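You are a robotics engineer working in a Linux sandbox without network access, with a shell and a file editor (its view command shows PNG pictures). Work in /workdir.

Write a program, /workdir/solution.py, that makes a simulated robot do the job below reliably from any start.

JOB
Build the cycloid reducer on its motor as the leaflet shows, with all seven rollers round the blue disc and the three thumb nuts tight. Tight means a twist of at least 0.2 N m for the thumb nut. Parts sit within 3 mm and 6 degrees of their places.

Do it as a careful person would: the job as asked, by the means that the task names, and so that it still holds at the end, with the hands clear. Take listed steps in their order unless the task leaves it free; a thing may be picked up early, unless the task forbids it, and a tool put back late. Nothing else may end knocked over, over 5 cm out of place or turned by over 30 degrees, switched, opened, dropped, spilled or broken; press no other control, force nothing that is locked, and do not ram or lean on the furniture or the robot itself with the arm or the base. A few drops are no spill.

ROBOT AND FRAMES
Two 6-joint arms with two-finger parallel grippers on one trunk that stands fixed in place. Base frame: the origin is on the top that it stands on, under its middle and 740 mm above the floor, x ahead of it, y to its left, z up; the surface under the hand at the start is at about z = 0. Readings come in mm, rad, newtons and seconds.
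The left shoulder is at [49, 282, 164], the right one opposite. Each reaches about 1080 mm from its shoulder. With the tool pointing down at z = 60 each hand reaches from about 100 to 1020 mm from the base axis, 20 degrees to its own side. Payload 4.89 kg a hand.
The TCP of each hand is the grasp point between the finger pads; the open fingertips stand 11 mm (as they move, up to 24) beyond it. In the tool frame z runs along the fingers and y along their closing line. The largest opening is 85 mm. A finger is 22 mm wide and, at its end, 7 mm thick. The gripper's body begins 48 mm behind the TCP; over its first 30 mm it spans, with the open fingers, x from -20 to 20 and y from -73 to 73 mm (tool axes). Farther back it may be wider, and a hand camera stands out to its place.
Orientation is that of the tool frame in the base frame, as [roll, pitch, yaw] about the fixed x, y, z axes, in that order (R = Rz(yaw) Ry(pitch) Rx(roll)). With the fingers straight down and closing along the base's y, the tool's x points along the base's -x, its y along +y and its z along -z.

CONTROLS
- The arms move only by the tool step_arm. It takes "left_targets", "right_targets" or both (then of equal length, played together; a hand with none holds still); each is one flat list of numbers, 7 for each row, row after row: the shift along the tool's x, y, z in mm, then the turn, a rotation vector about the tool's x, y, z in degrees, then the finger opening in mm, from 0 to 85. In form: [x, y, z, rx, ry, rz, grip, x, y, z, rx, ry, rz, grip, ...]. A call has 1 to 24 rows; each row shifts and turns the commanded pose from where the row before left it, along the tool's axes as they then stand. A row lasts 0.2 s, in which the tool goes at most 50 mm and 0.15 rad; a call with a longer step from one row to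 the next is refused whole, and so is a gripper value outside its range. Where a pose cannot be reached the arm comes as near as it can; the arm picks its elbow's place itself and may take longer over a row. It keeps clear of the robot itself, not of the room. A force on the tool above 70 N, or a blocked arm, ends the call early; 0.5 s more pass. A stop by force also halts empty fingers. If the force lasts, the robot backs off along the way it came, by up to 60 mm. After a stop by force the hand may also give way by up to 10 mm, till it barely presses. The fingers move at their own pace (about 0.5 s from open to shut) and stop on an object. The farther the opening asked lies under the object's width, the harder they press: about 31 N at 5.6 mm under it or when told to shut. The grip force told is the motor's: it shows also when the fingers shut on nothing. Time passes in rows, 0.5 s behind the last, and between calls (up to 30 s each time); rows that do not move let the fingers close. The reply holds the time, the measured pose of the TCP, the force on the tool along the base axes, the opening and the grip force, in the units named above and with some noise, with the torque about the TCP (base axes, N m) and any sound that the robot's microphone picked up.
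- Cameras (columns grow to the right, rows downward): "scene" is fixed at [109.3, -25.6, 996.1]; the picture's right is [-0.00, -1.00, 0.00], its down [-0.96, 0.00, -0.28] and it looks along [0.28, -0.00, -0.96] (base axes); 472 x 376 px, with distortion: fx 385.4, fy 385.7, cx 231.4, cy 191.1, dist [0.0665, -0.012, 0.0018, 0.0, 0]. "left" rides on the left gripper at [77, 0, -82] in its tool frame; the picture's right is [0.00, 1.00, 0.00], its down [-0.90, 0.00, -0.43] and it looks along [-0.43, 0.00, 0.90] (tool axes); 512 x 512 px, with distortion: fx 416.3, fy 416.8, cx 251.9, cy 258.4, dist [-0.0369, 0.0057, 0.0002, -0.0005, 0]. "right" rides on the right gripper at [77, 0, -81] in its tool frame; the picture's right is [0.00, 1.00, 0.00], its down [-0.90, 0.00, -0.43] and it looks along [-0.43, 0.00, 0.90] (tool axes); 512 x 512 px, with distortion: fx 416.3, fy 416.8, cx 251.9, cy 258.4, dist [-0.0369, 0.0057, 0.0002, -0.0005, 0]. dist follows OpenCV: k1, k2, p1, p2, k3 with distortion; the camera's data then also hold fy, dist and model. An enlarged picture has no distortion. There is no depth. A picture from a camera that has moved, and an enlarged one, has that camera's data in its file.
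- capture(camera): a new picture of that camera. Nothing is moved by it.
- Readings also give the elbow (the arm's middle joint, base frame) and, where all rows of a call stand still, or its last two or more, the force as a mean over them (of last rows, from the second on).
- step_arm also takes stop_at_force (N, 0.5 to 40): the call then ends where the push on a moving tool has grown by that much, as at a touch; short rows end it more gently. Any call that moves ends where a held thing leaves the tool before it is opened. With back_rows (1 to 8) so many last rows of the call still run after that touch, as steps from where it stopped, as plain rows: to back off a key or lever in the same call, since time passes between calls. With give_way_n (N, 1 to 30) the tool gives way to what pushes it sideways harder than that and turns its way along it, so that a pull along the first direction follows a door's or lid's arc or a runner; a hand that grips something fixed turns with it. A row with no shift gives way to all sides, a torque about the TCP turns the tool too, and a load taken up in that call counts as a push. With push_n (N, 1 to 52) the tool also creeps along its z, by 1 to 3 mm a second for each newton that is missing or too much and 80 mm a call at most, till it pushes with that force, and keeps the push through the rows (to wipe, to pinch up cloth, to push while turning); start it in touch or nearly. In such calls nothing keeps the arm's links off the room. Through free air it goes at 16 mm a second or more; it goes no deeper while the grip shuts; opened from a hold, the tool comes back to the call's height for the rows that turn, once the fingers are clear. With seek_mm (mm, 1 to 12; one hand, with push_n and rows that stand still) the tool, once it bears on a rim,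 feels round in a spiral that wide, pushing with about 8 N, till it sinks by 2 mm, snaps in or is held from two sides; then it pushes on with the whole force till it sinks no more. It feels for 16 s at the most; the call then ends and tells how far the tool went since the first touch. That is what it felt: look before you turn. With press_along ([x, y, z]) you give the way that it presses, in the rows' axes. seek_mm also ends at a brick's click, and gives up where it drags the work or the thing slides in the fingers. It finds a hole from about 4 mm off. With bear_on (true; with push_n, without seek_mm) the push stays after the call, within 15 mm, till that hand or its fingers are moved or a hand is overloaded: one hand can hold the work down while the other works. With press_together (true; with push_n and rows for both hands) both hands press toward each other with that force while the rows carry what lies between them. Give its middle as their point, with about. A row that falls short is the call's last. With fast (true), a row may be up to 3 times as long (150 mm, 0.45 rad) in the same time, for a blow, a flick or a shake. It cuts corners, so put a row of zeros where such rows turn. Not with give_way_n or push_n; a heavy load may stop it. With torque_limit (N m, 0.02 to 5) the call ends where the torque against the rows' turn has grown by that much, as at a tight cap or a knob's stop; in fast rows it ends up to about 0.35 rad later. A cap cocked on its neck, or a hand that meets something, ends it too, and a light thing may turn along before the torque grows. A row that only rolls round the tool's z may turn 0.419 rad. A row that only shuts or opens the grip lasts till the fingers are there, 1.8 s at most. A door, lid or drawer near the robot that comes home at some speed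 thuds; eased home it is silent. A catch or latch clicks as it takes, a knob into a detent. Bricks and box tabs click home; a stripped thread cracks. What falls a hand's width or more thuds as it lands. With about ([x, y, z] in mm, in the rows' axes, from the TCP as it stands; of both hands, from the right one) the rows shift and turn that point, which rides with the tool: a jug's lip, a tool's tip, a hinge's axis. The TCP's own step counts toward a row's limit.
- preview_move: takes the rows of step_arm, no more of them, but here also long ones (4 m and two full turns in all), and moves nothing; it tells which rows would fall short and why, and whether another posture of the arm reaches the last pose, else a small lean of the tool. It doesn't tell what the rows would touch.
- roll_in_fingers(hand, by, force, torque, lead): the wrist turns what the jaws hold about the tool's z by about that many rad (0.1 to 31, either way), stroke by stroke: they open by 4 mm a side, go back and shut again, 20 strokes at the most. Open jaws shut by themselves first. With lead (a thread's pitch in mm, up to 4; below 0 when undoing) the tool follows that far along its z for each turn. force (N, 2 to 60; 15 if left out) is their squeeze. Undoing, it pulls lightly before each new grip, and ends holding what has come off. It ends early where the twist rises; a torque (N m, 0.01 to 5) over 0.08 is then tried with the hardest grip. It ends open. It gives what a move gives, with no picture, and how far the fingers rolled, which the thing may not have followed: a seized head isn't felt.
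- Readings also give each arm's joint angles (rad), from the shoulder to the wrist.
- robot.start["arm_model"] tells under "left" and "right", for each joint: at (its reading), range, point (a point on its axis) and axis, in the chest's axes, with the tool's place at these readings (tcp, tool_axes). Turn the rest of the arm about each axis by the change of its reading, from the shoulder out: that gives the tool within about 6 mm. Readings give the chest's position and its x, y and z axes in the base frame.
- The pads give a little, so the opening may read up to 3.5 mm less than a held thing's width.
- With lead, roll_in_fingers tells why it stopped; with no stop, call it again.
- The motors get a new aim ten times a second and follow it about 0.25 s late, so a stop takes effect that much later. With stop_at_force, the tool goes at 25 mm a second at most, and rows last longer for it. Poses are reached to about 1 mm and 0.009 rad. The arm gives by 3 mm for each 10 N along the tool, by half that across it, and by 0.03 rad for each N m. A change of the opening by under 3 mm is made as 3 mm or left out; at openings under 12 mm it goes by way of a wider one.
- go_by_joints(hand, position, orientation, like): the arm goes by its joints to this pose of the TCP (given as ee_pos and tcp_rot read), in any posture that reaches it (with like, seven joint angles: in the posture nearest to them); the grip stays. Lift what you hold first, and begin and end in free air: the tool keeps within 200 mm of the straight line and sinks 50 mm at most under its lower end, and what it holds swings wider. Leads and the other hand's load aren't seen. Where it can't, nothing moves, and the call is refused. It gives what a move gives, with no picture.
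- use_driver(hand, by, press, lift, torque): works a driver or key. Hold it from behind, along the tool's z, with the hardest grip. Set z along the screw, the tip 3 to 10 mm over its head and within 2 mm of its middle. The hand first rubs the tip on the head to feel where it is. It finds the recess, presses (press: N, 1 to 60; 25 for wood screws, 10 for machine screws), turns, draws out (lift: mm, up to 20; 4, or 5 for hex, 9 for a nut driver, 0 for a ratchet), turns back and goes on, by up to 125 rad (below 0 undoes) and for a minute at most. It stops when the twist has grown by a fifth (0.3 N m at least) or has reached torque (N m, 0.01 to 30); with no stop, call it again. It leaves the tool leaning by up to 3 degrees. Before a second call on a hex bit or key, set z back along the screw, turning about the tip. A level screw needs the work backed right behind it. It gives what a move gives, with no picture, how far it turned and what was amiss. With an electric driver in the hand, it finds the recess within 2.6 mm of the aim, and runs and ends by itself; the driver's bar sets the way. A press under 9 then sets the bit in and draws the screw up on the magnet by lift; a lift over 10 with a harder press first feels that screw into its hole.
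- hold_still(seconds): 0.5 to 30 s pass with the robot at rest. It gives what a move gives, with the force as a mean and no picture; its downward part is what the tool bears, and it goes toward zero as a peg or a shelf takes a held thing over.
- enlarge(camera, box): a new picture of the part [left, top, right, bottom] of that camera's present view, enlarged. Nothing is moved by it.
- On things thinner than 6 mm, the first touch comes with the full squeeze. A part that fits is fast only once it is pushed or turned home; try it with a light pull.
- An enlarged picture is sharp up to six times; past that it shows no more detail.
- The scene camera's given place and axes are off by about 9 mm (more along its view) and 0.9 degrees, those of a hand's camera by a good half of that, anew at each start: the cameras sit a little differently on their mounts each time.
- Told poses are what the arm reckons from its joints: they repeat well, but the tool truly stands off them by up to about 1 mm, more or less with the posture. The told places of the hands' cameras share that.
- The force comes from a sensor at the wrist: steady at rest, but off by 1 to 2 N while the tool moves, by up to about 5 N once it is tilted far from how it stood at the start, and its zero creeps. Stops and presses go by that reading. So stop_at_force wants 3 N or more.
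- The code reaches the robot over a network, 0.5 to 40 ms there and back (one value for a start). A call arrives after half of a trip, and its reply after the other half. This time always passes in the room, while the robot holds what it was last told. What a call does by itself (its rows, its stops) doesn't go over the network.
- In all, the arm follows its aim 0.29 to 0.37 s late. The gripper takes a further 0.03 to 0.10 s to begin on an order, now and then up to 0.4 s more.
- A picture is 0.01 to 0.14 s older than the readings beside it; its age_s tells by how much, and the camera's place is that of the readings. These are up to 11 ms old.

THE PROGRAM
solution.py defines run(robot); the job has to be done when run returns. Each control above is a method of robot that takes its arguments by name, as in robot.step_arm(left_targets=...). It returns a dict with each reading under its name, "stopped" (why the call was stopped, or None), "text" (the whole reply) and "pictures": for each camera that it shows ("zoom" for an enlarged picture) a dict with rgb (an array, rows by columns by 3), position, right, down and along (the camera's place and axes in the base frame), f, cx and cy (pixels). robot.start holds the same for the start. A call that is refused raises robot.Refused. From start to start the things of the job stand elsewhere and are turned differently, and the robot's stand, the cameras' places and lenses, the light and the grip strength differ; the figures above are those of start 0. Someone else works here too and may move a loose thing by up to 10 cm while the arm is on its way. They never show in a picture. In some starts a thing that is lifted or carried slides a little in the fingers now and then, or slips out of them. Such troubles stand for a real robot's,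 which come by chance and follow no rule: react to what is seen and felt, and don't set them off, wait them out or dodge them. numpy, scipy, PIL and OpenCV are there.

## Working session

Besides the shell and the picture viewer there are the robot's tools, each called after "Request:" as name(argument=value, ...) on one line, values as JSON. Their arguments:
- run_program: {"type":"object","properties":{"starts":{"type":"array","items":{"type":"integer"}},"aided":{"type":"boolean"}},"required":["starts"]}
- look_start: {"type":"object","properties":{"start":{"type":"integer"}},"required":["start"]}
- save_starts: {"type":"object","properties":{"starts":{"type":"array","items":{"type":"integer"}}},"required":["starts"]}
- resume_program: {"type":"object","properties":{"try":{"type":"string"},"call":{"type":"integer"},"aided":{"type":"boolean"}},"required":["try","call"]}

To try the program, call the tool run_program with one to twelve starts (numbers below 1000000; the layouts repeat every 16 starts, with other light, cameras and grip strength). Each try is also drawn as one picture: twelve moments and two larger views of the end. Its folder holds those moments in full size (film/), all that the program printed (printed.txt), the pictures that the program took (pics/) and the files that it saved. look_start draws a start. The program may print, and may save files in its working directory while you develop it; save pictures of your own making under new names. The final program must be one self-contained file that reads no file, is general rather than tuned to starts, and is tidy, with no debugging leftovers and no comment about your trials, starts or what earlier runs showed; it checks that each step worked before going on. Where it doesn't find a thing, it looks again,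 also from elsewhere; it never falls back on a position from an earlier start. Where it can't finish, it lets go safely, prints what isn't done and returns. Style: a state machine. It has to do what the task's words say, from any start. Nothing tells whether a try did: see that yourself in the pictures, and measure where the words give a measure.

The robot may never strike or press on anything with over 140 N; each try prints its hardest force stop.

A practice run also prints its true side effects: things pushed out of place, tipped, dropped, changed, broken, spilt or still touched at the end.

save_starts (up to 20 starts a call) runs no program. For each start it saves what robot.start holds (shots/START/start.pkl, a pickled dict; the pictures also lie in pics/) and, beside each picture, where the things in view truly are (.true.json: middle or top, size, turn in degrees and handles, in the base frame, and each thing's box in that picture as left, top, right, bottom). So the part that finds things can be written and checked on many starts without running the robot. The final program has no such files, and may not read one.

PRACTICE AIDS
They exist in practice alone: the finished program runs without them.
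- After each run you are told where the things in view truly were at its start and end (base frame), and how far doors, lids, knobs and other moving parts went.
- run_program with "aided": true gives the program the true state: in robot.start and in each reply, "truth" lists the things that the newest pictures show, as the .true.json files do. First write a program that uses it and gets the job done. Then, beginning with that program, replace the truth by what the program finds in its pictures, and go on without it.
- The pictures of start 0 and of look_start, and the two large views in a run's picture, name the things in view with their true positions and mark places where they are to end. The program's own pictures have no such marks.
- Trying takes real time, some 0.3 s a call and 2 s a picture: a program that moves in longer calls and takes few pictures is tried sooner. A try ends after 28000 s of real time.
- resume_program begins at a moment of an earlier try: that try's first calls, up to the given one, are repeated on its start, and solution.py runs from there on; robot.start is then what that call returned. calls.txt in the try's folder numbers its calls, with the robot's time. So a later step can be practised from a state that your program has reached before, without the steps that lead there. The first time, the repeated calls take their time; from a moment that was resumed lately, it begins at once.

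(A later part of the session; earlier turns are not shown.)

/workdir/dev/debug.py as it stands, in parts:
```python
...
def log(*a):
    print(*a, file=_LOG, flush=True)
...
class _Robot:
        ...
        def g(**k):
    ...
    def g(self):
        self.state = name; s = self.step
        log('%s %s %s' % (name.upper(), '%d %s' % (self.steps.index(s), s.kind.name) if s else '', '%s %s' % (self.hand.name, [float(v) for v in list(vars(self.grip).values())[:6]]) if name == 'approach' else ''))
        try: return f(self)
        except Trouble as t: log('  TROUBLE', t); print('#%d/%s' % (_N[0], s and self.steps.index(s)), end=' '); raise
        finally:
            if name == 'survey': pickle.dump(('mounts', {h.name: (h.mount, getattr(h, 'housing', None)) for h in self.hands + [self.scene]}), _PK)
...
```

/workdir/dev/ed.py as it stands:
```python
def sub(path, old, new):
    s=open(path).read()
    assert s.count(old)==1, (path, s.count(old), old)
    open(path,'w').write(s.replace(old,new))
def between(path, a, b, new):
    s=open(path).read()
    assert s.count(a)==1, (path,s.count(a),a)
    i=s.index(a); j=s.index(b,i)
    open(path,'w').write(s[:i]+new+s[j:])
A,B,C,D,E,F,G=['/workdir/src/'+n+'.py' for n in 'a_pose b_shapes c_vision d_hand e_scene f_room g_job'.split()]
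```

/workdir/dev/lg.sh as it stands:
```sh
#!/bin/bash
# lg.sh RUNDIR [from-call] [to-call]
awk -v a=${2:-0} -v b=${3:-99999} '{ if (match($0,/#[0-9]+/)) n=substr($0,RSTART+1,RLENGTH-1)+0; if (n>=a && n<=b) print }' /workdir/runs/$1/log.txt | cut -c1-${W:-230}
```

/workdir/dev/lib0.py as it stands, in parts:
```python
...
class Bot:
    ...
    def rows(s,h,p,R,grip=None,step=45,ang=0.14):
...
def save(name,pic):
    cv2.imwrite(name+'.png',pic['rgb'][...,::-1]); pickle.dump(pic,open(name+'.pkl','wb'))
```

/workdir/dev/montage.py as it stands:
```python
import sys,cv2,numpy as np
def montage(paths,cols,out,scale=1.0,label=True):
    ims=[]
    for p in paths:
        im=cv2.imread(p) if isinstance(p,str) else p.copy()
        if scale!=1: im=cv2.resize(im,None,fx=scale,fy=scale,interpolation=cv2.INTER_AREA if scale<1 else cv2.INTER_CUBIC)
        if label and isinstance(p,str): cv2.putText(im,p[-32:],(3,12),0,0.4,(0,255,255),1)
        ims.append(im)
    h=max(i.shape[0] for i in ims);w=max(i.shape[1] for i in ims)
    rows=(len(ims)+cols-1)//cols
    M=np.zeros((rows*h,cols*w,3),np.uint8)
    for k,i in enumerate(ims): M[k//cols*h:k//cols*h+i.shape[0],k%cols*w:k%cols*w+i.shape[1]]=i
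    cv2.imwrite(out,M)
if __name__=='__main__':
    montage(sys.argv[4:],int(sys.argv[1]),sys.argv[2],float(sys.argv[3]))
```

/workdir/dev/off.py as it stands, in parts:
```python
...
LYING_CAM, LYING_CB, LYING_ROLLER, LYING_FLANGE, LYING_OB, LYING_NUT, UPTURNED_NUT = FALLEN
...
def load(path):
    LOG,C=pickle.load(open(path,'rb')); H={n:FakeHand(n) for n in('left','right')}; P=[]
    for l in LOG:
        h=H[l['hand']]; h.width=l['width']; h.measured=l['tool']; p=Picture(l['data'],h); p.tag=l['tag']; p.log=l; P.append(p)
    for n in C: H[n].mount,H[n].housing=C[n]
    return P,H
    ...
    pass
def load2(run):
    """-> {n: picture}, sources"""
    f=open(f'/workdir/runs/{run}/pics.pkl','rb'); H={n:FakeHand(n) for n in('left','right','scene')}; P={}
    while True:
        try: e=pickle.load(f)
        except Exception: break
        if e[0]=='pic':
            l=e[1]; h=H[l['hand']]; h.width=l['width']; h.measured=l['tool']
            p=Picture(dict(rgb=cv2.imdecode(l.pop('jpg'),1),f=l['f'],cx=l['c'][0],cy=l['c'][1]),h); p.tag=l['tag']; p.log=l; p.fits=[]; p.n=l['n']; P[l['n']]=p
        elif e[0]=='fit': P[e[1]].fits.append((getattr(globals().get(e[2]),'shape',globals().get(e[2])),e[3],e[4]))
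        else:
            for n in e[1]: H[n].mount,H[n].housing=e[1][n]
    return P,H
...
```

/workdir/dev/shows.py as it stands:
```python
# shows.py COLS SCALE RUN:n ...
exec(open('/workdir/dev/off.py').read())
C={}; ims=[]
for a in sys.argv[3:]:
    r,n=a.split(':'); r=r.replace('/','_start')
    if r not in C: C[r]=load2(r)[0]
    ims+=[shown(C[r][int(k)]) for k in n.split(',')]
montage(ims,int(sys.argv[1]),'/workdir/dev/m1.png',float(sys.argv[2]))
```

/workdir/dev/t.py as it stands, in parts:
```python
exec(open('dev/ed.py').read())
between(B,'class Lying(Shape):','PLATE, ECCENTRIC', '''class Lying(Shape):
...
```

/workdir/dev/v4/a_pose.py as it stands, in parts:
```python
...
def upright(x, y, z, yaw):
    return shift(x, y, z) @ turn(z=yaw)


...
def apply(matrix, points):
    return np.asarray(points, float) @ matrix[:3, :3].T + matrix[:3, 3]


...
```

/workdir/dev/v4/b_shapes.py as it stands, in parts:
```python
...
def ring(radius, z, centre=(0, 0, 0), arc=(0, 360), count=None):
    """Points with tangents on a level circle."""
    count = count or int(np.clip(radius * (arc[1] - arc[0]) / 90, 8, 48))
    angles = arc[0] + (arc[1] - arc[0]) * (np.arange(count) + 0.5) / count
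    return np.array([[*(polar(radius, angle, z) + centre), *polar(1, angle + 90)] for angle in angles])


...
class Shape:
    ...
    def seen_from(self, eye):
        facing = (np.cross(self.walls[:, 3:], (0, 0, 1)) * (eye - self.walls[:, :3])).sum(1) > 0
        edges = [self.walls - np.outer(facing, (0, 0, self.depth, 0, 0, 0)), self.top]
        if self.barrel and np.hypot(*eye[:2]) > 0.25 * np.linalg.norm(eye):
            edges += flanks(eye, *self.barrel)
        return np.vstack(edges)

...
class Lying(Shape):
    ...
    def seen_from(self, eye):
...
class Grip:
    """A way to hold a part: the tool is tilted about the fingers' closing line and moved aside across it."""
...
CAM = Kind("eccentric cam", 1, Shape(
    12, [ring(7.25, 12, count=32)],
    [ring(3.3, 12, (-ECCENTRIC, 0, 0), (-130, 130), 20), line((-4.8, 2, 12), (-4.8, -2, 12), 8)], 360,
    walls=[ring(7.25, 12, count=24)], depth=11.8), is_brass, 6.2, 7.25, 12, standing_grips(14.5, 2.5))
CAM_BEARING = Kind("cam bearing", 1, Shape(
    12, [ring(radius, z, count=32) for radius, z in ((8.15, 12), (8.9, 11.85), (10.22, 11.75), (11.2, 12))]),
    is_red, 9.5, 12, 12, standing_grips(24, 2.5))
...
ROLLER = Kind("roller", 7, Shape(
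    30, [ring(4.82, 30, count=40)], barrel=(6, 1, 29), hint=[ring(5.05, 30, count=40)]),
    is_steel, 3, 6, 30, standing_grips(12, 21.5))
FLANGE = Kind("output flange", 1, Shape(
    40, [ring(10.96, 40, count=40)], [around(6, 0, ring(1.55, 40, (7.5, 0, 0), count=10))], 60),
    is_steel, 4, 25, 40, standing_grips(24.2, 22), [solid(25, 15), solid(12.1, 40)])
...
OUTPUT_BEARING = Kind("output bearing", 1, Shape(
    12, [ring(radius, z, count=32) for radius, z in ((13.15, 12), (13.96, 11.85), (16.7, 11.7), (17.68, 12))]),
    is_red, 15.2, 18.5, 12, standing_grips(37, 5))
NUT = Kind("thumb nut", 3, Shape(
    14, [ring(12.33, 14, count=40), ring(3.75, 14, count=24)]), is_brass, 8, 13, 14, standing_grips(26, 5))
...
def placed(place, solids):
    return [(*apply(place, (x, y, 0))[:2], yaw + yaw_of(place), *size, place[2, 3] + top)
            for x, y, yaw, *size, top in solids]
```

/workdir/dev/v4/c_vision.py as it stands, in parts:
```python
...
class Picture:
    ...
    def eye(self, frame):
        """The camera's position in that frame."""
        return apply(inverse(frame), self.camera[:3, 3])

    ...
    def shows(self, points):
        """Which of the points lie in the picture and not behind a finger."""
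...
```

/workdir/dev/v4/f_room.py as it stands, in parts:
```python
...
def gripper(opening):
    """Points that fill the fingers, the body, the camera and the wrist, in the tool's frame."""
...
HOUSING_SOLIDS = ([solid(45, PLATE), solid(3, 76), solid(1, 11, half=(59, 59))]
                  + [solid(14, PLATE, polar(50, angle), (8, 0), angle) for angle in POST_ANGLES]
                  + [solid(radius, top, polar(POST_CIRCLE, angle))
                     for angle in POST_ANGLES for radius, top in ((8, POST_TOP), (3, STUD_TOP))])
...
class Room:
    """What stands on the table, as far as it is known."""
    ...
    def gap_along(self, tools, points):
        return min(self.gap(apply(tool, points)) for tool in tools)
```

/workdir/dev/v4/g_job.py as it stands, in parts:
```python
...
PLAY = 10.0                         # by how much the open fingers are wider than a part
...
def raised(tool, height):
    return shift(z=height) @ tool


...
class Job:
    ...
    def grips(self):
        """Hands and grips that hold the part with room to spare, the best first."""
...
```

View /workdir/dev/m1.png

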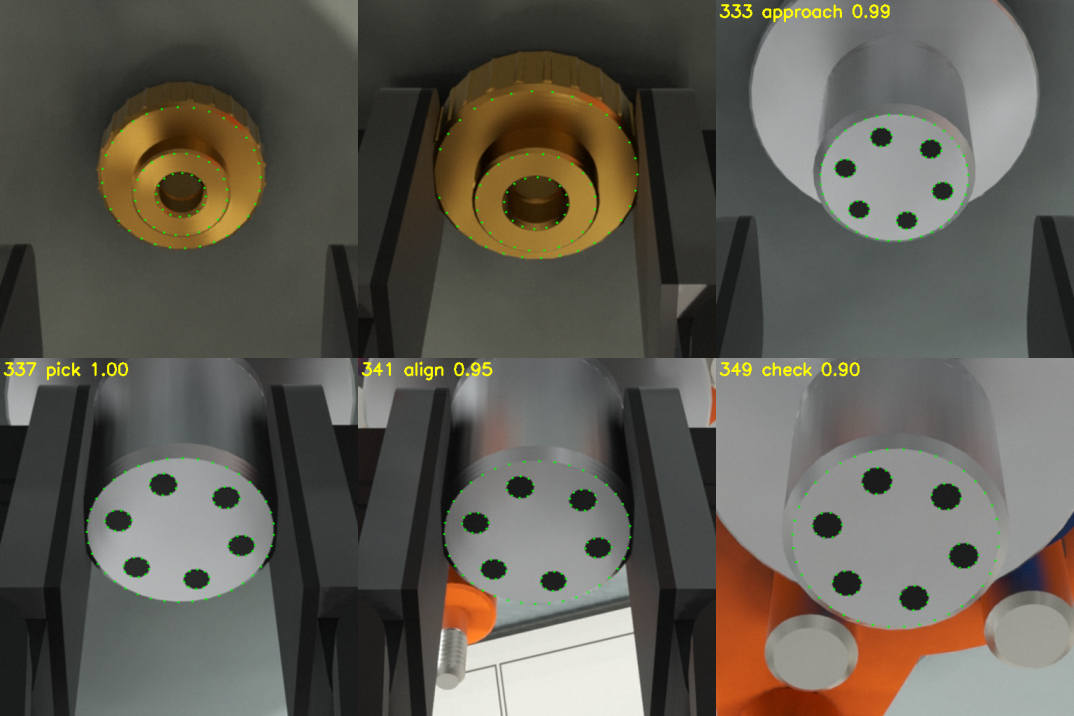

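```bash
cd /workdir; free -g | head -2; df -h . | tail -1; python3 - <<'E'
exec(open('dev/ed.py').read())
sub('dev/off.py',"def load2(run):","def load2(run,only=None):")
sub('dev/off.py',"        if e[0]=='pic':\n","        if only is not None and (e[0]=='pic' and e[1]['n'] not in only or e[0]=='fit' and e[1] not in only): continue\n        if e[0]=='pic':\n")
sub('dev/shows.py',"if r not in C: C[r]=load2(r)[0]","C[r]=load2(r,set(map(int,n.split(','))))[0]")
E
python3 dev/shows.py 3 0.5 021/2005:616,620 021/2006:686,690 021/2003:875,878 021/2002:995,998 021/2000:1995
```

```text
               total        used        free      shared  buff/cache   available
Mem:               3           0           3           0           0           3
/dev/vda        252G   11G   71G  13% /
```

View /workdir/dev/m1.png

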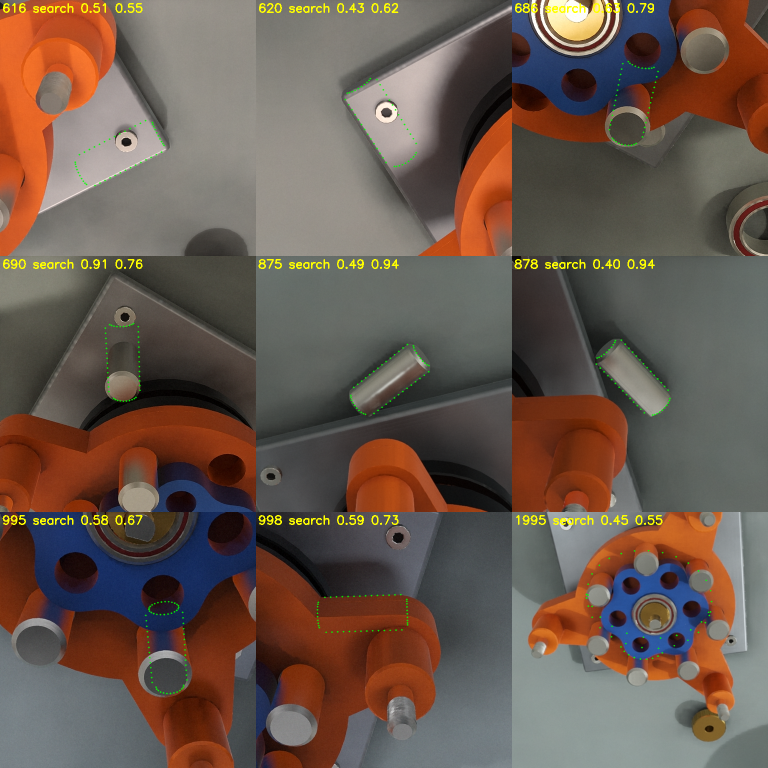

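```bash
cd /workdir; grep -v "^   #\|^   pic" runs/021_start2002/log.txt | cut -c1-150 | tail -75 | grep -v "^RECOVER\|^CHOOSE" | awk '!/triangulated/ || $NF>0.6' | head -40; echo; W=210 dev/lg.sh 021_start2004 | grep -n -B14 -m1 "in the fingers' way"
```

```text
   triangulated [921, 925] at [312.07  87.31   5.71] lean 0.7 yaw 56.4 support 0.71
  TROUBLE no hand reaches the roller
SEARCH 9 roller 
   found [('roller', 183, 68, 0), ('roller', 297, 66, 0)]
   found [('lying roller', 218, 36, 0), ('lying roller', 269, 20, 0)]
   triangulated [951, 955] at [254.12  10.74   5.12] lean 0.2 yaw 146.6 support 0.61
   triangulated [948, 958] at [264.22  14.85   5.81] lean 0.1 yaw 56.5 support 0.64
  TROUBLE no hand reaches the roller
SEARCH 9 roller 
   found [('roller', 288, 74, 0), ('roller', 315, 49, 0)]
   found [('lying roller', 177, 71, 0), ('lying roller', 312, 84, 0)]
   triangulated [975, 978] at [309.93  62.75  26.95] lean 1.5 yaw 56.2 support 0.65
  TROUBLE no hand reaches the roller
SEARCH 9 roller 
   found [('roller', 183, 84, 0), ('roller', 195, 114, 0)]
   found [('lying roller', 188, 52, 0), ('lying roller', 263, 131, 0)]
   triangulated [995, 998] at [248.78 129.73  21.19] lean 2.8 yaw -101.9 support 0.62
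  TROUBLE no hand reaches the roller
FINISH 9 roller 

1110-RELEASE 8 roller 
1111-   #956 t1448/2212 l   w17.7 F[-0.1 -0.6  0.6] rel [-0.09 -0.19  0.1 ] tilt [-0.24 -0.04] yaw -0.2  
1112-   #957 t1450/2213 l   w17.7 F[-0.4 -0.1  0.4] at [262. -30. 129.]  
1113-CHECK 8 roller 
1114-   #959 t1452/2215 l   w85.3 F[-0.8  0.1  0.1] at [279.  -5. 169.]  
1115-   pic 960 OUTLINE: moved [ 0.31 -0.27 -0.  ] tilt [0. 0.] yaw -0.1 support 0.90
1116-   pic 961 ROLLER: moved [-0.07 -0.12 -0.  ] tilt [ 0. -0.] yaw 0.0 support 0.92
1117-CHOOSE 9 roller 
1118-APPROACH 9 roller left [12.0, 2.0, 180.0, 55.0, 7.0, 0.0]
1119-   #964 t1457/2224 l   w21.5 F[-0.1 -2.7 -2.6] at [106.   3.  67.]  
1120-   pic 965 LYING_ROLLER: moved [ 0.54 -0.45  0.  ] tilt [-0. -0.] yaw 0.2 support 0.92
1121-PICK 9 roller 
1122-   #966 t1458/2227 l   w21.5 F[-0.1 -2.  -2.5] at [106.   4.  60.]  
1123-   #967 t1461/2230 l  stop=8 w21.5 F[ 0.4 -2.2 -1.6] at [106.   4.  28.]  stopped in row 9 (left hand): touch
1124:  TROUBLE something is in the fingers' way
```

```bash
cd /workdir; python3 - <<'E'
from PIL import Image
ims=[Image.open(f'runs/021_start{s}/film.png').crop((0,600,1280,1000)) for s in (2000,2001,2002,2004)]
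m=Image.new('RGB',(1280,1600))
for i,im in enumerate(ims): m.paste(im,(0,400*i))
m.save('dev/m2.png')
E
```

```text
(no output)
```

View /workdir/dev/m2.png

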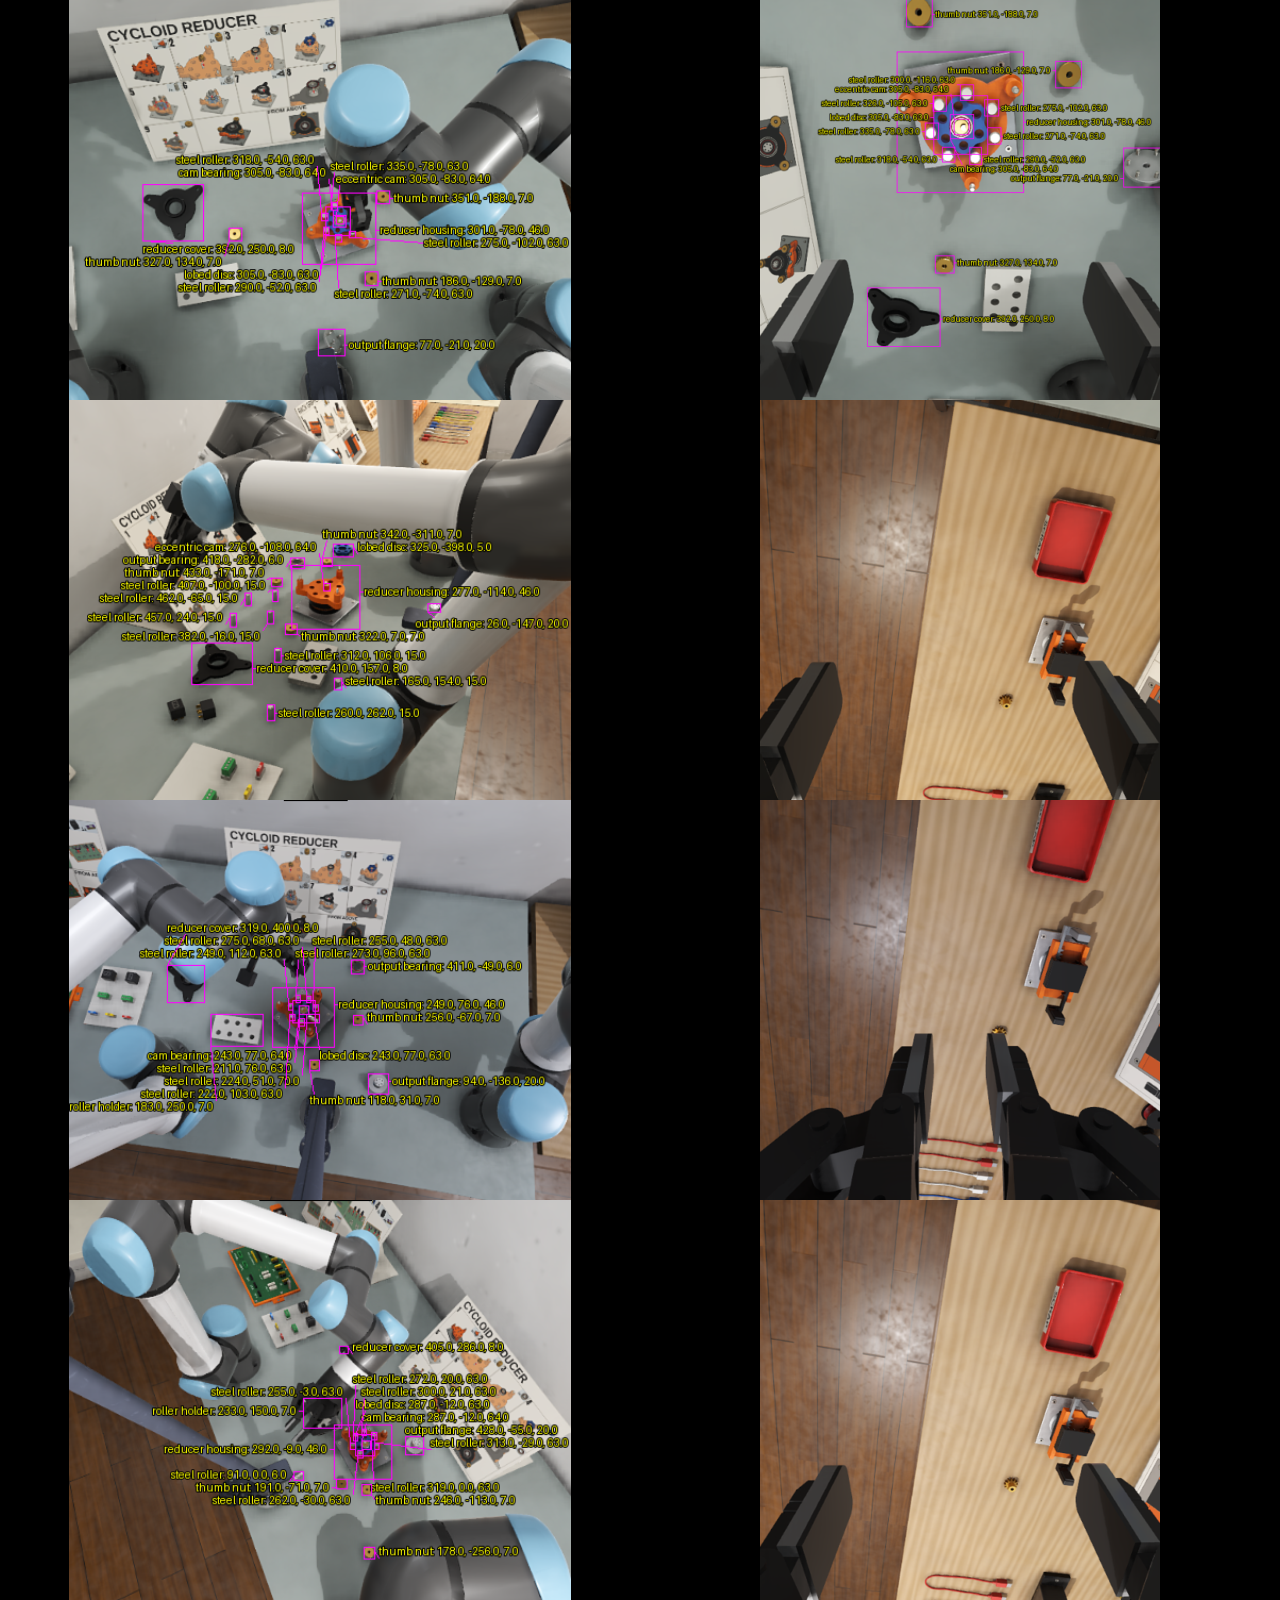

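```bash
cd /workdir; cat > dev/tri_stats.py <<'E'
import sys,re,pickle,glob,numpy as np,collections
NAMES={'CAM':'eccentric cam','LYING_CAM':'eccentric cam','CAM_BEARING':'cam bearing','LYING_CB':'cam bearing','DISC':'lobed disc','ROLLER':'steel roller','LYING_ROLLER':'steel roller','FLANGE':'output flange','LYING_FLANGE':'output flange','UPTURNED_FLANGE':'output flange','COVER':'reducer cover','OUTPUT_BEARING':'output bearing','LYING_OB':'output bearing','NUT':'thumb nut','LYING_NUT':'thumb nut','UPTURNED_NUT':'thumb nut'}
out=collections.defaultdict(lambda:([],[]))
for d in sorted(glob.glob('/workdir/runs/%s_start*'%sys.argv[1])):
    T={}; f=open(d+'/pics.pkl','rb')
    while True:
        try: e=pickle.load(f)
        except Exception: break
        if e[0]=='pic': T[e[1]['n']]=e[1]['truth']
    name=None; rows=[]
    for l in open(d+'/log.txt'):
        m=re.match(r'   pic \d+ (\w+):',l)
        if m: name=m[1]
        m=re.match(r'   triangulated \[(\d+), (\d+)\] at \[(.*?)\] lean ([\d.]+) .* support ([\d.]+)',l)
        if m and name in NAMES:
            p=np.array(m[3].split(),float); s=float(m[5]); n=int(m[2])
            if s>0.6 and p[2]>-2.5: rows.append((n,s,name,p,float(m[4])))
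    best={}
    for r in rows:
        if r[0] not in best or r[1]>best[r[0]][1]: best[r[0]]=r
    for n,s,name,p,lean in best.values():
        ds=[np.linalg.norm(np.array(t['centre'][:2])-p[:2])+max(0,abs(t['centre'][2]-p[2]-12)-12) for t in (T.get(n) or []) if t['name']==NAMES[name]]
        ok=bool(ds) and min(ds)<(14 if 'FLANGE' in name else 6)
        out[name][0 if ok else 1].append((s,d[-4:],n,round(p[2])))
for k,(a,b) in out.items():
    print(k,'TRUE',len(a),[x for x in sorted(a)[:6]]); print('    FALSE',len(b),sorted(b,reverse=True)[:8])
E
python3 dev/tri_stats.py 021
```

```text
LYING_NUT TRUE 22 [(0.79, '1000', 384, 1), (0.83, '1000', 539, 1), (0.89, '1000', 229, 0), (0.91, '1000', 601, 1), (0.92, '1000', 167, 0), (0.93, '1000', 105, 0)]
    FALSE 0 []
UPTURNED_NUT TRUE 1 [(0.96, '1000', 135, 1)]
    FALSE 0 []
LYING_FLANGE TRUE 11 [(0.69, '1000', 870, 0), (0.7, '2000', 1885, 0), (0.72, '2000', 1802, 0), (0.75, '1001', 120, 0), (0.75, '1003', 327, -1), (0.75, '2007', 886, 0)]
    FALSE 0 []
FLANGE TRUE 1 [(0.96, '1000', 902, 1)]
    FALSE 4 [(0.98, '1002', 780, 0), (0.61, '1002', 630, -1), (0.61, '1002', 627, -2), (0.61, '1002', 608, -1)]
LYING_CB TRUE 3 [(0.79, '2002', 190, 0), (0.92, '1000', 946, 0), (0.92, '1002', 120, -1)]
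    FALSE 14 [(0.81, '2001', 8735, 5), (0.77, '2001', 796, 12), (0.76, '2001', 11147, 12), (0.75, '2001', 11081, 12), (0.71, '2001', 11192, -2), (0.67, '2001', 708, 26), (0.66, '2001', 11230, 18), (0.66, '2001', 7929, 11)]
CAM_BEARING TRUE 9 [(0.95, '2003', 287, 0), (0.95, '2004', 187, 0), (0.96, '1000', 977, 0), (0.96, '2006', 230, 1), (0.97, '1002', 172, 0), (0.97, '2000', 415, 0)]
    FALSE 2 [(0.96, '2002', 221, 0), (0.66, '2001', 680, 20)]
LYING_OB TRUE 5 [(0.84, '1003', 120, -1), (0.87, '1002', 215, 0), (0.88, '1000', 1024, 0), (0.88, '1002', 271, 0), (0.96, '1002', 241, 0)]
    FALSE 0 []
OUTPUT_BEARING TRUE 3 [(0.98, '1000', 1057, 0), (0.99, '1002', 302, 0), (0.99, '1003', 152, 0)]
    FALSE 0 []
LYING_CAM TRUE 9 [(0.77, '2001', 266, 0), (0.87, '2001', 168, -1), (0.88, '1000', 1102, 1), (0.96, '2001', 236, 0), (0.97, '1003', 195, 0), (0.98, '1002', 348, 0)]
    FALSE 5 [(0.71, '2003', 134, 1), (0.65, '2006', 148, 4), (0.65, '2003', 181, -1), (0.64, '2003', 164, 31), (0.62, '2003', 201, 9)]
CAM TRUE 12 [(0.87, '1000', 1134, 0), (0.96, '2006', 174, 0), (0.99, '1002', 386, 0), (0.99, '1003', 227, 0), (0.99, '2001', 303, 0), (0.99, '2003', 207, 0)]
    FALSE 3 [(0.63, '2003', 151, -1), (0.62, '2000', 191, 68), (0.61, '2000', 187, 68)]
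NUT TRUE 1 [(0.87, '1003', 268, 0)]
    FALSE 0 []
DISC TRUE 7 [(0.88, '2006', 310, 10), (0.99, '2005', 290, 11), (1.0, '2000', 465, 13), (1.0, '2002', 271, 8), (1.0, '2003', 336, 0), (1.0, '2004', 237, 0)]
    FALSE 0 []
LYING_ROLLER TRUE 47 [(0.77, '2006', 376, -1), (0.79, '2003', 480, -1), (0.8, '2000', 551, 0), (0.8, '2004', 1076, 0), (0.83, '2000', 617, 0), (0.83, '2002', 411, 0)]
    FALSE 21 [(0.71, '2002', 925, 6), (0.67, '2006', 410, 3), (0.67, '2005', 620, 5), (0.67, '2002', 350, 4), (0.65, '2005', 571, 5), (0.65, '2005', 476, 6), (0.65, '2003', 787, 3), (0.65, '2002', 978, 27)]
ROLLER TRUE 37 [(0.62, '2004', 553, 48), (0.63, '2006', 519, 1), (0.64, '2004', 634, 49), (0.66, '2004', 654, 49), (0.71, '2006', 481, 11), (0.72, '2006', 690, 12)]
    FALSE 1 [(0.61, '2003', 650, 18)]
```

```bash
cd /workdir; cat > dev/mc.py <<'E'
exec(open('/workdir/dev/off.py').read())
room=Room(placed(np.eye(4),HOUSING_SOLIDS),None)
rng=np.random.default_rng(0)
def samples(kind,z,n):
    out=[]
    while len(out)<n:
        p=upright(*rng.uniform(-95,95,2),z,rng.uniform(0,360))
        pts=apply(p,kind.shape.seen_from(np.array([0,0,1000.]))[:,:3]) if kind.stands_as else apply(p,ring(kind.radius,0)[:,:3])
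        box=np.abs(pts[:,:2]).max(1)
        if z==0 and box.min()>60 and box.min()<70 or z==11 and np.abs(p[:2,3]).max()<58 and np.hypot(*pts[:,:2].T).min()>36: out.append(p)
    return out
def cover(kind,grips,S,play=PLAY):
    pts={}
    ok=[]
    for p in S:
        ok.append(any(room.gap_along([p@g.tool,raised(p@g.tool,20)],pts.setdefault(g.width,gripper(g.width+play)))>1 for g in grips))
    return np.mean(ok)
if __name__=='__main__':
  for kind in (LYING_ROLLER,ROLLER,CAM,NUT,CAM_BEARING,LYING_CAM,LYING_CB,LYING_NUT,UPTURNED_NUT,FLANGE,OUTPUT_BEARING):
    for z in (0,11):
        if kind is FLANGE and z: continue
        S=samples(kind,z,60); print(kind.name,bool(kind.stands_as),z,len(kind.grips),'%.2f'%cover(kind,kind.grips,S),'%.2f'%cover(kind,kind.grips,S,5),flush=True)
E
timeout 550 python3 dev/mc.py
```

```text
roller True 0 28 0.78 0.85
roller True 11 28 0.27 0.30
roller False 0 96 0.82 0.80
roller False 11 96 0.15 0.15
eccentric cam False 0 96 0.73 0.73
eccentric cam False 11 96 0.17 0.17
thumb nut False 0 96 0.95 0.98
thumb nut False 11 96 0.17 0.17
cam bearing False 0 96 0.88 0.93
cam bearing False 11 96 0.23 0.18
eccentric cam True 0 28 0.53 0.63
eccentric cam True 11 28 0.25 0.30
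cam bearing True 0 28 0.85 0.87
cam bearing True 11 28 0.23 0.28
thumb nut True 0 8 0.33 0.37
thumb nut True 11 8 0.20 0.13
thumb nut True 0 36 0.97 1.00
thumb nut True 11 36 0.35 0.33
output flange False 0 96 1.00 1.00
output bearing False 0 96 1.00 1.00
output bearing False 11 96 0.50 0.42
```

```bash
cd /workdir; cat > dev/where.py <<'E'
import sys,pickle
f=open('/workdir/runs/%s/pics.pkl'%sys.argv[1],'rb'); last=None
while True:
    try: e=pickle.load(f)
    except Exception: break
    if e[0]=='pic' and e[1]['n']<int(sys.argv[3]):
        for t in e[1]['truth'] or []:
            if t['name']==sys.argv[2] and [round(v/3) for v in t['centre']]!=last: last=[round(v/3) for v in t['centre']]; print(e[1]['n'],t['centre'],t.get('tilt'))
E
python3 dev/where.py 021_start2001 "cam bearing" 1500 | tail -5; python3 dev/where.py 021_start2000 "output flange" 3000 | tail -5; grep -n "DROPPED" runs/021_start2001/log.txt; grep -n "found.*flange" runs/021_start2000/log.txt | cut -c1-140 | tail -32
```

```text
12 [299.0, -241.0, 6.0] 0
345 [272.0, -163.0, 17.0] 0
6 [116.0, -118.0, 20.0] 0
1066 [77.0, -21.0, 20.0] 118
51:DROPPED eccentric cam at 38
302:DROPPED cam bearing at 18
1308:   found [('lying output flange', 274, -37, 58)]
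1323:   found [('lying output flange', 284, -76, 78), ('lying output flange', 280, -39, 78)]
1364:   found [('lying output flange', 88, -24, 0), ('lying output flange', 5, -382, 0)]
1385:   found [('lying output flange', 76, -10, 0), ('lying output flange', 325, 509, 0)]
1415:   found [('lying output flange', 331, -23, 58)]
1431:   found [('lying output flange', 356, -60, 78)]
1454:   found [('lying output flange', 71, -17, 0), ('lying output flange', -57, -1, 0)]
1458:   found [('lying output flange', 259, -118, 58)]
1473:   found [('lying output flange', 314, -104, 78), ('lying output flange', 277, -113, 78)]
1513:   found [('lying output flange', 89, -24, 0), ('lying output flange', 3, -398, 0)]
1535:   found [('lying output flange', 314, -57, 78)]
1558:   found [('lying output flange', 75, -11, 0), ('lying output flange', 325, 510, 0)]
1588:   found [('lying output flange', 272, -36, 58), ('lying output flange', 333, -23, 58)]
1620:   found [('lying output flange', 334, -72, 78), ('lying output flange', 278, -31, 78)]
1658:   found [('lying output flange', 72, -18, 0), ('lying output flange', -57, -4, 0)]
1666:   found [('lying output flange', 287, -94, 78), ('lying output flange', 296, -84, 78)]
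1701:   found [('lying output flange', 89, -24, 0), ('lying output flange', 3, -397, 0)]
1723:   found [('lying output flange', 307, -75, 78)]
1749:   found [('lying output flange', 75, -11, 0), ('lying output flange', 326, 509, 0)]
1779:   found [('lying output flange', 273, -35, 58), ('lying output flange', 336, -24, 58)]
1812:   found [('lying output flange', 321, -53, 78)]
1835:   found [('lying output flange', 73, -17, 0), ('lying output flange', 77, -8, 0)]
1842:   found [('lying output flange', 287, -93, 78)]
1868:   found [('lying output flange', 10, -393, 0), ('lying output flange', 88, -24, 0)]
1890:   found [('lying output flange', 75, -11, 0), ('lying output flange', 246, -43, 0)]
1911:   found [('lying output flange', 75, -13, 0)]
1917:   found [('lying output flange', 83, -17, 0), ('lying output flange', -27, 50, 0)]
1929:   found [('lying output flange', 89, -24, 0), ('lying output flange', 5, -383, 0)]
1952:   found [('lying output flange', 88, -9, 0), ('lying output flange', 326, 509, 0)]
1997:   found [('lying output flange', 67, -24, 0), ('lying output flange', 667, -154, 0)]
2001:   found [('lying output flange', 329, -105, 58)]
2015:   found [('lying output flange', 302, -85, 78), ('lying output flange', 306, -76, 78)]
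```

```bash
cd /workdir; cat > dev/mc2.py <<'E'
src=open('/workdir/dev/mc.py').read().replace("if __name__=='__main__':","if 0:"); exec(src)
def sg(kind,pairs,step=30):
    g=kind.grips[0]; return [Grip(g.width,g.hold,yaw,s*t,s*a) for t,a in pairs for s in (1,-1) for yaw in range(0,360,step)]
def lg(kind,pairs):
    g=kind.grips[0]; return [Grip(g.width,g.hold,yaw,s*t,s*a) for t,a in pairs for s in (1,-1) for yaw in (0,180)]
for kind in (ROLLER,CAM,NUT,CAM_BEARING):
    for z in (0,11):
        S=samples(kind,z,40); print(kind.name,z,'%.2f'%cover(kind,kind.grips,S),[ '%s %.2f'%(p,cover(kind,sg(kind,p),S)) for p in ([(0,-7)],[(15,-6)],[(25,0)],[(25,-6)],[(45,0)],[(60,7)])],flush=True)
for kind in (LYING_ROLLER,LYING_CAM,LYING_NUT,LYING_CB):
    for z in (0,11):
        e=kind.stands_as.height/2+3
        S=samples(kind,z,60); print('L',kind.name,z,'%.2f'%cover(kind,kind.grips,S),[ '%s %.2f'%(p,cover(kind,kind.grips+lg(kind,p),S)) for p in ([(0,-e)],[(20,0)],[(20,-e/2)],[(20,-e+5)],[(35,0)],[(0,-e),(20,-e+7),(35,0)])],flush=True)
E
timeout 570 python3 dev/mc2.py
```

```text
roller 0 0.82 ['[(0, -7)] 0.95', '[(15, -6)] 1.00', '[(25, 0)] 0.82', '[(25, -6)] 1.00', '[(45, 0)] 0.85', '[(60, 7)] 0.85']
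roller 11 0.15 ['[(0, -7)] 0.30', '[(15, -6)] 0.40', '[(25, 0)] 0.25', '[(25, -6)] 0.42', '[(45, 0)] 0.35', '[(60, 7)] 0.30']
eccentric cam 0 0.72 ['[(0, -7)] 0.65', '[(15, -6)] 0.93', '[(25, 0)] 0.53', '[(25, -6)] 0.95', '[(45, 0)] 0.95', '[(60, 7)] 0.93']
eccentric cam 11 0.25 ['[(0, -7)] 0.20', '[(15, -6)] 0.38', '[(25, 0)] 0.28', '[(25, -6)] 0.38', '[(45, 0)] 0.35', '[(60, 7)] 0.30']
thumb nut 0 0.90 ['[(0, -7)] 0.85', '[(15, -6)] 0.95', '[(25, 0)] 0.85', '[(25, -6)] 1.00', '[(45, 0)] 0.95', '[(60, 7)] 0.95']
thumb nut 11 0.33 ['[(0, -7)] 0.23', '[(15, -6)] 0.55', '[(25, 0)] 0.35', '[(25, -6)] 0.65', '[(45, 0)] 0.50', '[(60, 7)] 0.42']
cam bearing 0 0.95 ['[(0, -7)] 0.90', '[(15, -6)] 1.00', '[(25, 0)] 0.93', '[(25, -6)] 1.00', '[(45, 0)] 1.00', '[(60, 7)] 1.00']
cam bearing 11 0.17 ['[(0, -7)] 0.03', '[(15, -6)] 0.47', '[(25, 0)] 0.28', '[(25, -6)] 0.62', '[(45, 0)] 0.42', '[(60, 7)] 0.38']
L roller 0 0.78 ['[(0, -18.0)] 0.85', '[(20, 0)] 0.78', '[(20, -9.0)] 0.82', '[(20, -13.0)] 0.87', '[(35, 0)] 0.78', '[(0, -18.0), (20, -11.0), (35, 0)] 0.88']
L roller 11 0.28 ['[(0, -18.0)] 0.33', '[(20, 0)] 0.28', '[(20, -9.0)] 0.35', '[(20, -13.0)] 0.40', '[(35, 0)] 0.28', '[(0, -18.0), (20, -11.0), (35, 0)] 0.37']
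L eccentric cam 0 0.60 ['[(0, -9.0)] 0.60', '[(20, 0)] 0.60', '[(20, -4.5)] 0.63', '[(20, -4.0)] 0.60', '[(35, 0)] 0.62', '[(0, -9.0), (20, -2.0), (35, 0)] 0.62']
L eccentric cam 11 0.28 ['[(0, -9.0)] 0.28', '[(20, 0)] 0.28', '[(20, -4.5)] 0.30', '[(20, -4.0)] 0.30', '[(35, 0)] 0.28', '[(0, -9.0), (20, -2.0), (35, 0)] 0.28']
L thumb nut 0 0.43 ['[(0, -10.0)] 0.47', '[(20, 0)] 0.47', '[(20, -5.0)] 0.47', '[(20, -5.0)] 0.47', '[(35, 0)] 0.48', '[(0, -10.0), (20, -3.0), (35, 0)] 0.48']
L thumb nut 11 0.17 ['[(0, -10.0)] 0.22', '[(20, 0)] 0.17', '[(20, -5.0)] 0.20', '[(20, -5.0)] 0.20', '[(35, 0)] 0.18', '[(0, -10.0), (20, -3.0), (35, 0)] 0.23']
L cam bearing 0 0.80 ['[(0, -9.0)] 0.80', '[(20, 0)] 0.80', '[(20, -4.5)] 0.80', '[(20, -4.0)] 0.80', '[(35, 0)] 0.80', '[(0, -9.0), (20, -2.0), (35, 0)] 0.80']
L cam bearing 11 0.25 ['[(0, -9.0)] 0.25', '[(20, 0)] 0.25', '[(20, -4.5)] 0.25', '[(20, -4.0)] 0.25', '[(35, 0)] 0.25', '[(0, -9.0), (20, -2.0), (35, 0)] 0.25']
```

```bash
cd /workdir; for d in runs/021_start*; do echo $d; awk '/^APPROACH/{g=$0} /TROUBLE/ && !/dropped|no hand|not to be seen|left the tool/{print g, "|", $0}' $d/log.txt | cut -c10-170 | sort | uniq -c; done; grep -n "stopped" runs/021_start2004/log.txt | grep -v touch | cut -c1-260 | head -4; python3 - <<'E'
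import pickle,numpy as np
s=pickle.load(open('shots/0/start.pkl','rb')); m=s['arm_model']['left']
for k in m: print(k,np.round(m[k],2).tolist())
E
```

```text
runs/021_start1000
runs/021_start1001
runs/021_start1002
      1 0 cam bearing right [24.0, 2.5, 0.0, 0.0, 0.0, 0.0] |   TROUBLE the cam bearing is not where it was
runs/021_start1003
      1 0 output flange right [24.2, 11.3, 180.0, -35.0, 0.0, 0.0] |   TROUBLE something is in the fingers' way
runs/021_start2000
      1 0 eccentric cam left [14.5, 2.5, 90.0, 0.0, 0.0, 0.0] |   TROUBLE the eccentric cam is not where it was
      1 4 roller right [12.0, 21.5, 45.0, 0.0, 0.0, 0.0] |   TROUBLE the roller does not lift
runs/021_start2001
      1 0 eccentric cam left [14.5, 3.25, 180.0, 0.0, 7.0, 12.0] |   TROUBLE the eccentric cam is not where it was
      1 1 cam bearing left [24.0, 8.0, 0.0, 0.0, -7.0, 12.0] |   TROUBLE something is in the fingers' way
      1 1 cam bearing left [24.0, 8.0, 0.0, 55.0, 1.0, 0.0] |   TROUBLE something is in the fingers' way
      2 1 cam bearing left [24.0, 8.0, 0.0, 55.0, 1.0, 0.0] |   TROUBLE the cam bearing is not where it was
      2 1 cam bearing left [24.0, 8.0, 0.0, 55.0, 1.0, 0.0] |   TROUBLE the fingers do not hold the cam bearing well
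      2 1 cam bearing left [24.0, 8.0, 180.0, 55.0, 1.0, 0.0] |   TROUBLE something is in the fingers' way
      1 1 cam bearing left [24.0, 8.0, 180.0, 55.0, 1.0, 0.0] |   TROUBLE stopped in row 5 (left hand): the force on the tool passed its limit at 76 N (the readings are 
      1 1 cam bearing left [24.0, 8.0, 180.0, 55.0, 1.0, 0.0] |   TROUBLE stopped in row 6 (left hand): the force on the tool passed its limit at 77 N (the readings are 
      3 1 cam bearing left [24.0, 8.0, 180.0, 55.0, 1.0, 0.0] |   TROUBLE the arm does not get there
runs/021_start2002
runs/021_start2003
      1 3 roller right [12.0, 21.5, 60.0, 0.0, 0.0, 0.0] |   TROUBLE the roller has slid in the fingers
      1 6 roller right [30.0, 2.0, 270.0, -20.0, 7.0, 18.0] |   TROUBLE the fingers do not hold the roller well
runs/021_start2004
      1 7 roller right [30.0, 2.0, 270.0, 0.0, -7.0, 14.0] |   TROUBLE the roller is not where it was
     10 9 roller left [12.0, 2.0, 0.0, 55.0, 7.0, 0.0] |   TROUBLE something is in the fingers' way
      8 9 roller left [12.0, 2.0, 180.0, 55.0, 7.0, 0.0] |   TROUBLE something is in the fingers' way
runs/021_start2005
runs/021_start2006
      1 7 roller left [12.0, 21.5, 0.0, 0.0, 0.0, 0.0] |   TROUBLE the roller has slid in the fingers
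runs/021_start2007
      1 4 roller left [12.0, 21.5, 330.0, 0.0, 0.0, 0.0] |   TROUBLE the roller is not where it was
1197:   #1036 t1568/2378 l  stop=8 w22.3 F[ 0.1 -2.1 -1.6] at [106.   4.  30.]  stopped in row 9 (left hand): the force on the tool passed its limit at 70 N (the readings are from after the stop)
1221:   #1059 t1604/2433 l  stop=8 w22.0 F[ 0.7 -1.9 -1.5] at [106.   3.  26.]  stopped in row 8 (left hand): the force on the tool passed its limit at 70 N (the readings are from after the stop)
1272:   #1105 t1676/2525 l  stop=8 w22.3 F[ 0.1 -1.6 -1.6] at [107.   3.  26.]  stopped in row 9 (left hand): the force on the tool passed its limit at 70 N (the readings are from after the stop)
1370:   #1197 t1820/2730 l  stop=8 w22.3 F[ 0.2 -2.5 -2. ] at [106.   3.  30.]  stopped in row 8 (left hand): the force on the tool passed its limit at 70 N (the readings are from after the stop)
at [0.08, -0.08, 0.0, 1.79, 1.71, 1.57, 0.08]
range [[-2.97, 2.97], [-1.66, 1.95], [0.0, 0.0], [0.03, 2.86], [-1.15, 4.76], [-2.97, 2.97], [-3.05, 3.05]]
point [[60.0, 420.0, 0.0], [49.0, 282.4, 0.0], [49.0, 282.4, 0.0], [25.4, 415.7, 423.7], [412.2, 384.9, 367.9], [402.1, 258.3, 367.9], [501.8, 250.3, 267.9]]
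axis [[0.0, 0.0, -1.0], [0.08, 1.0, 0.0], [0.0, 0.0, 0.0], [0.08, 1.0, 0.0], [-0.08, -1.0, 0.0], [1.0, -0.08, -0.0], [0.0, 0.0, 1.0]]Traceback (most recent call last):
  File "<stdin>", line 3, in <module>
    return _wrapfunc(a, 'round', decimals=decimals, out=out)
    return _wrapit(obj, method, *args, **kwds)
    result = getattr(arr, method)(*args, **kwds)
numpy._core._exceptions._UFuncOutputCastingError: Cannot cast ufunc 'multiply' output from dtype('float64') to dtype('bool') with casting rule 'same_kind'
```

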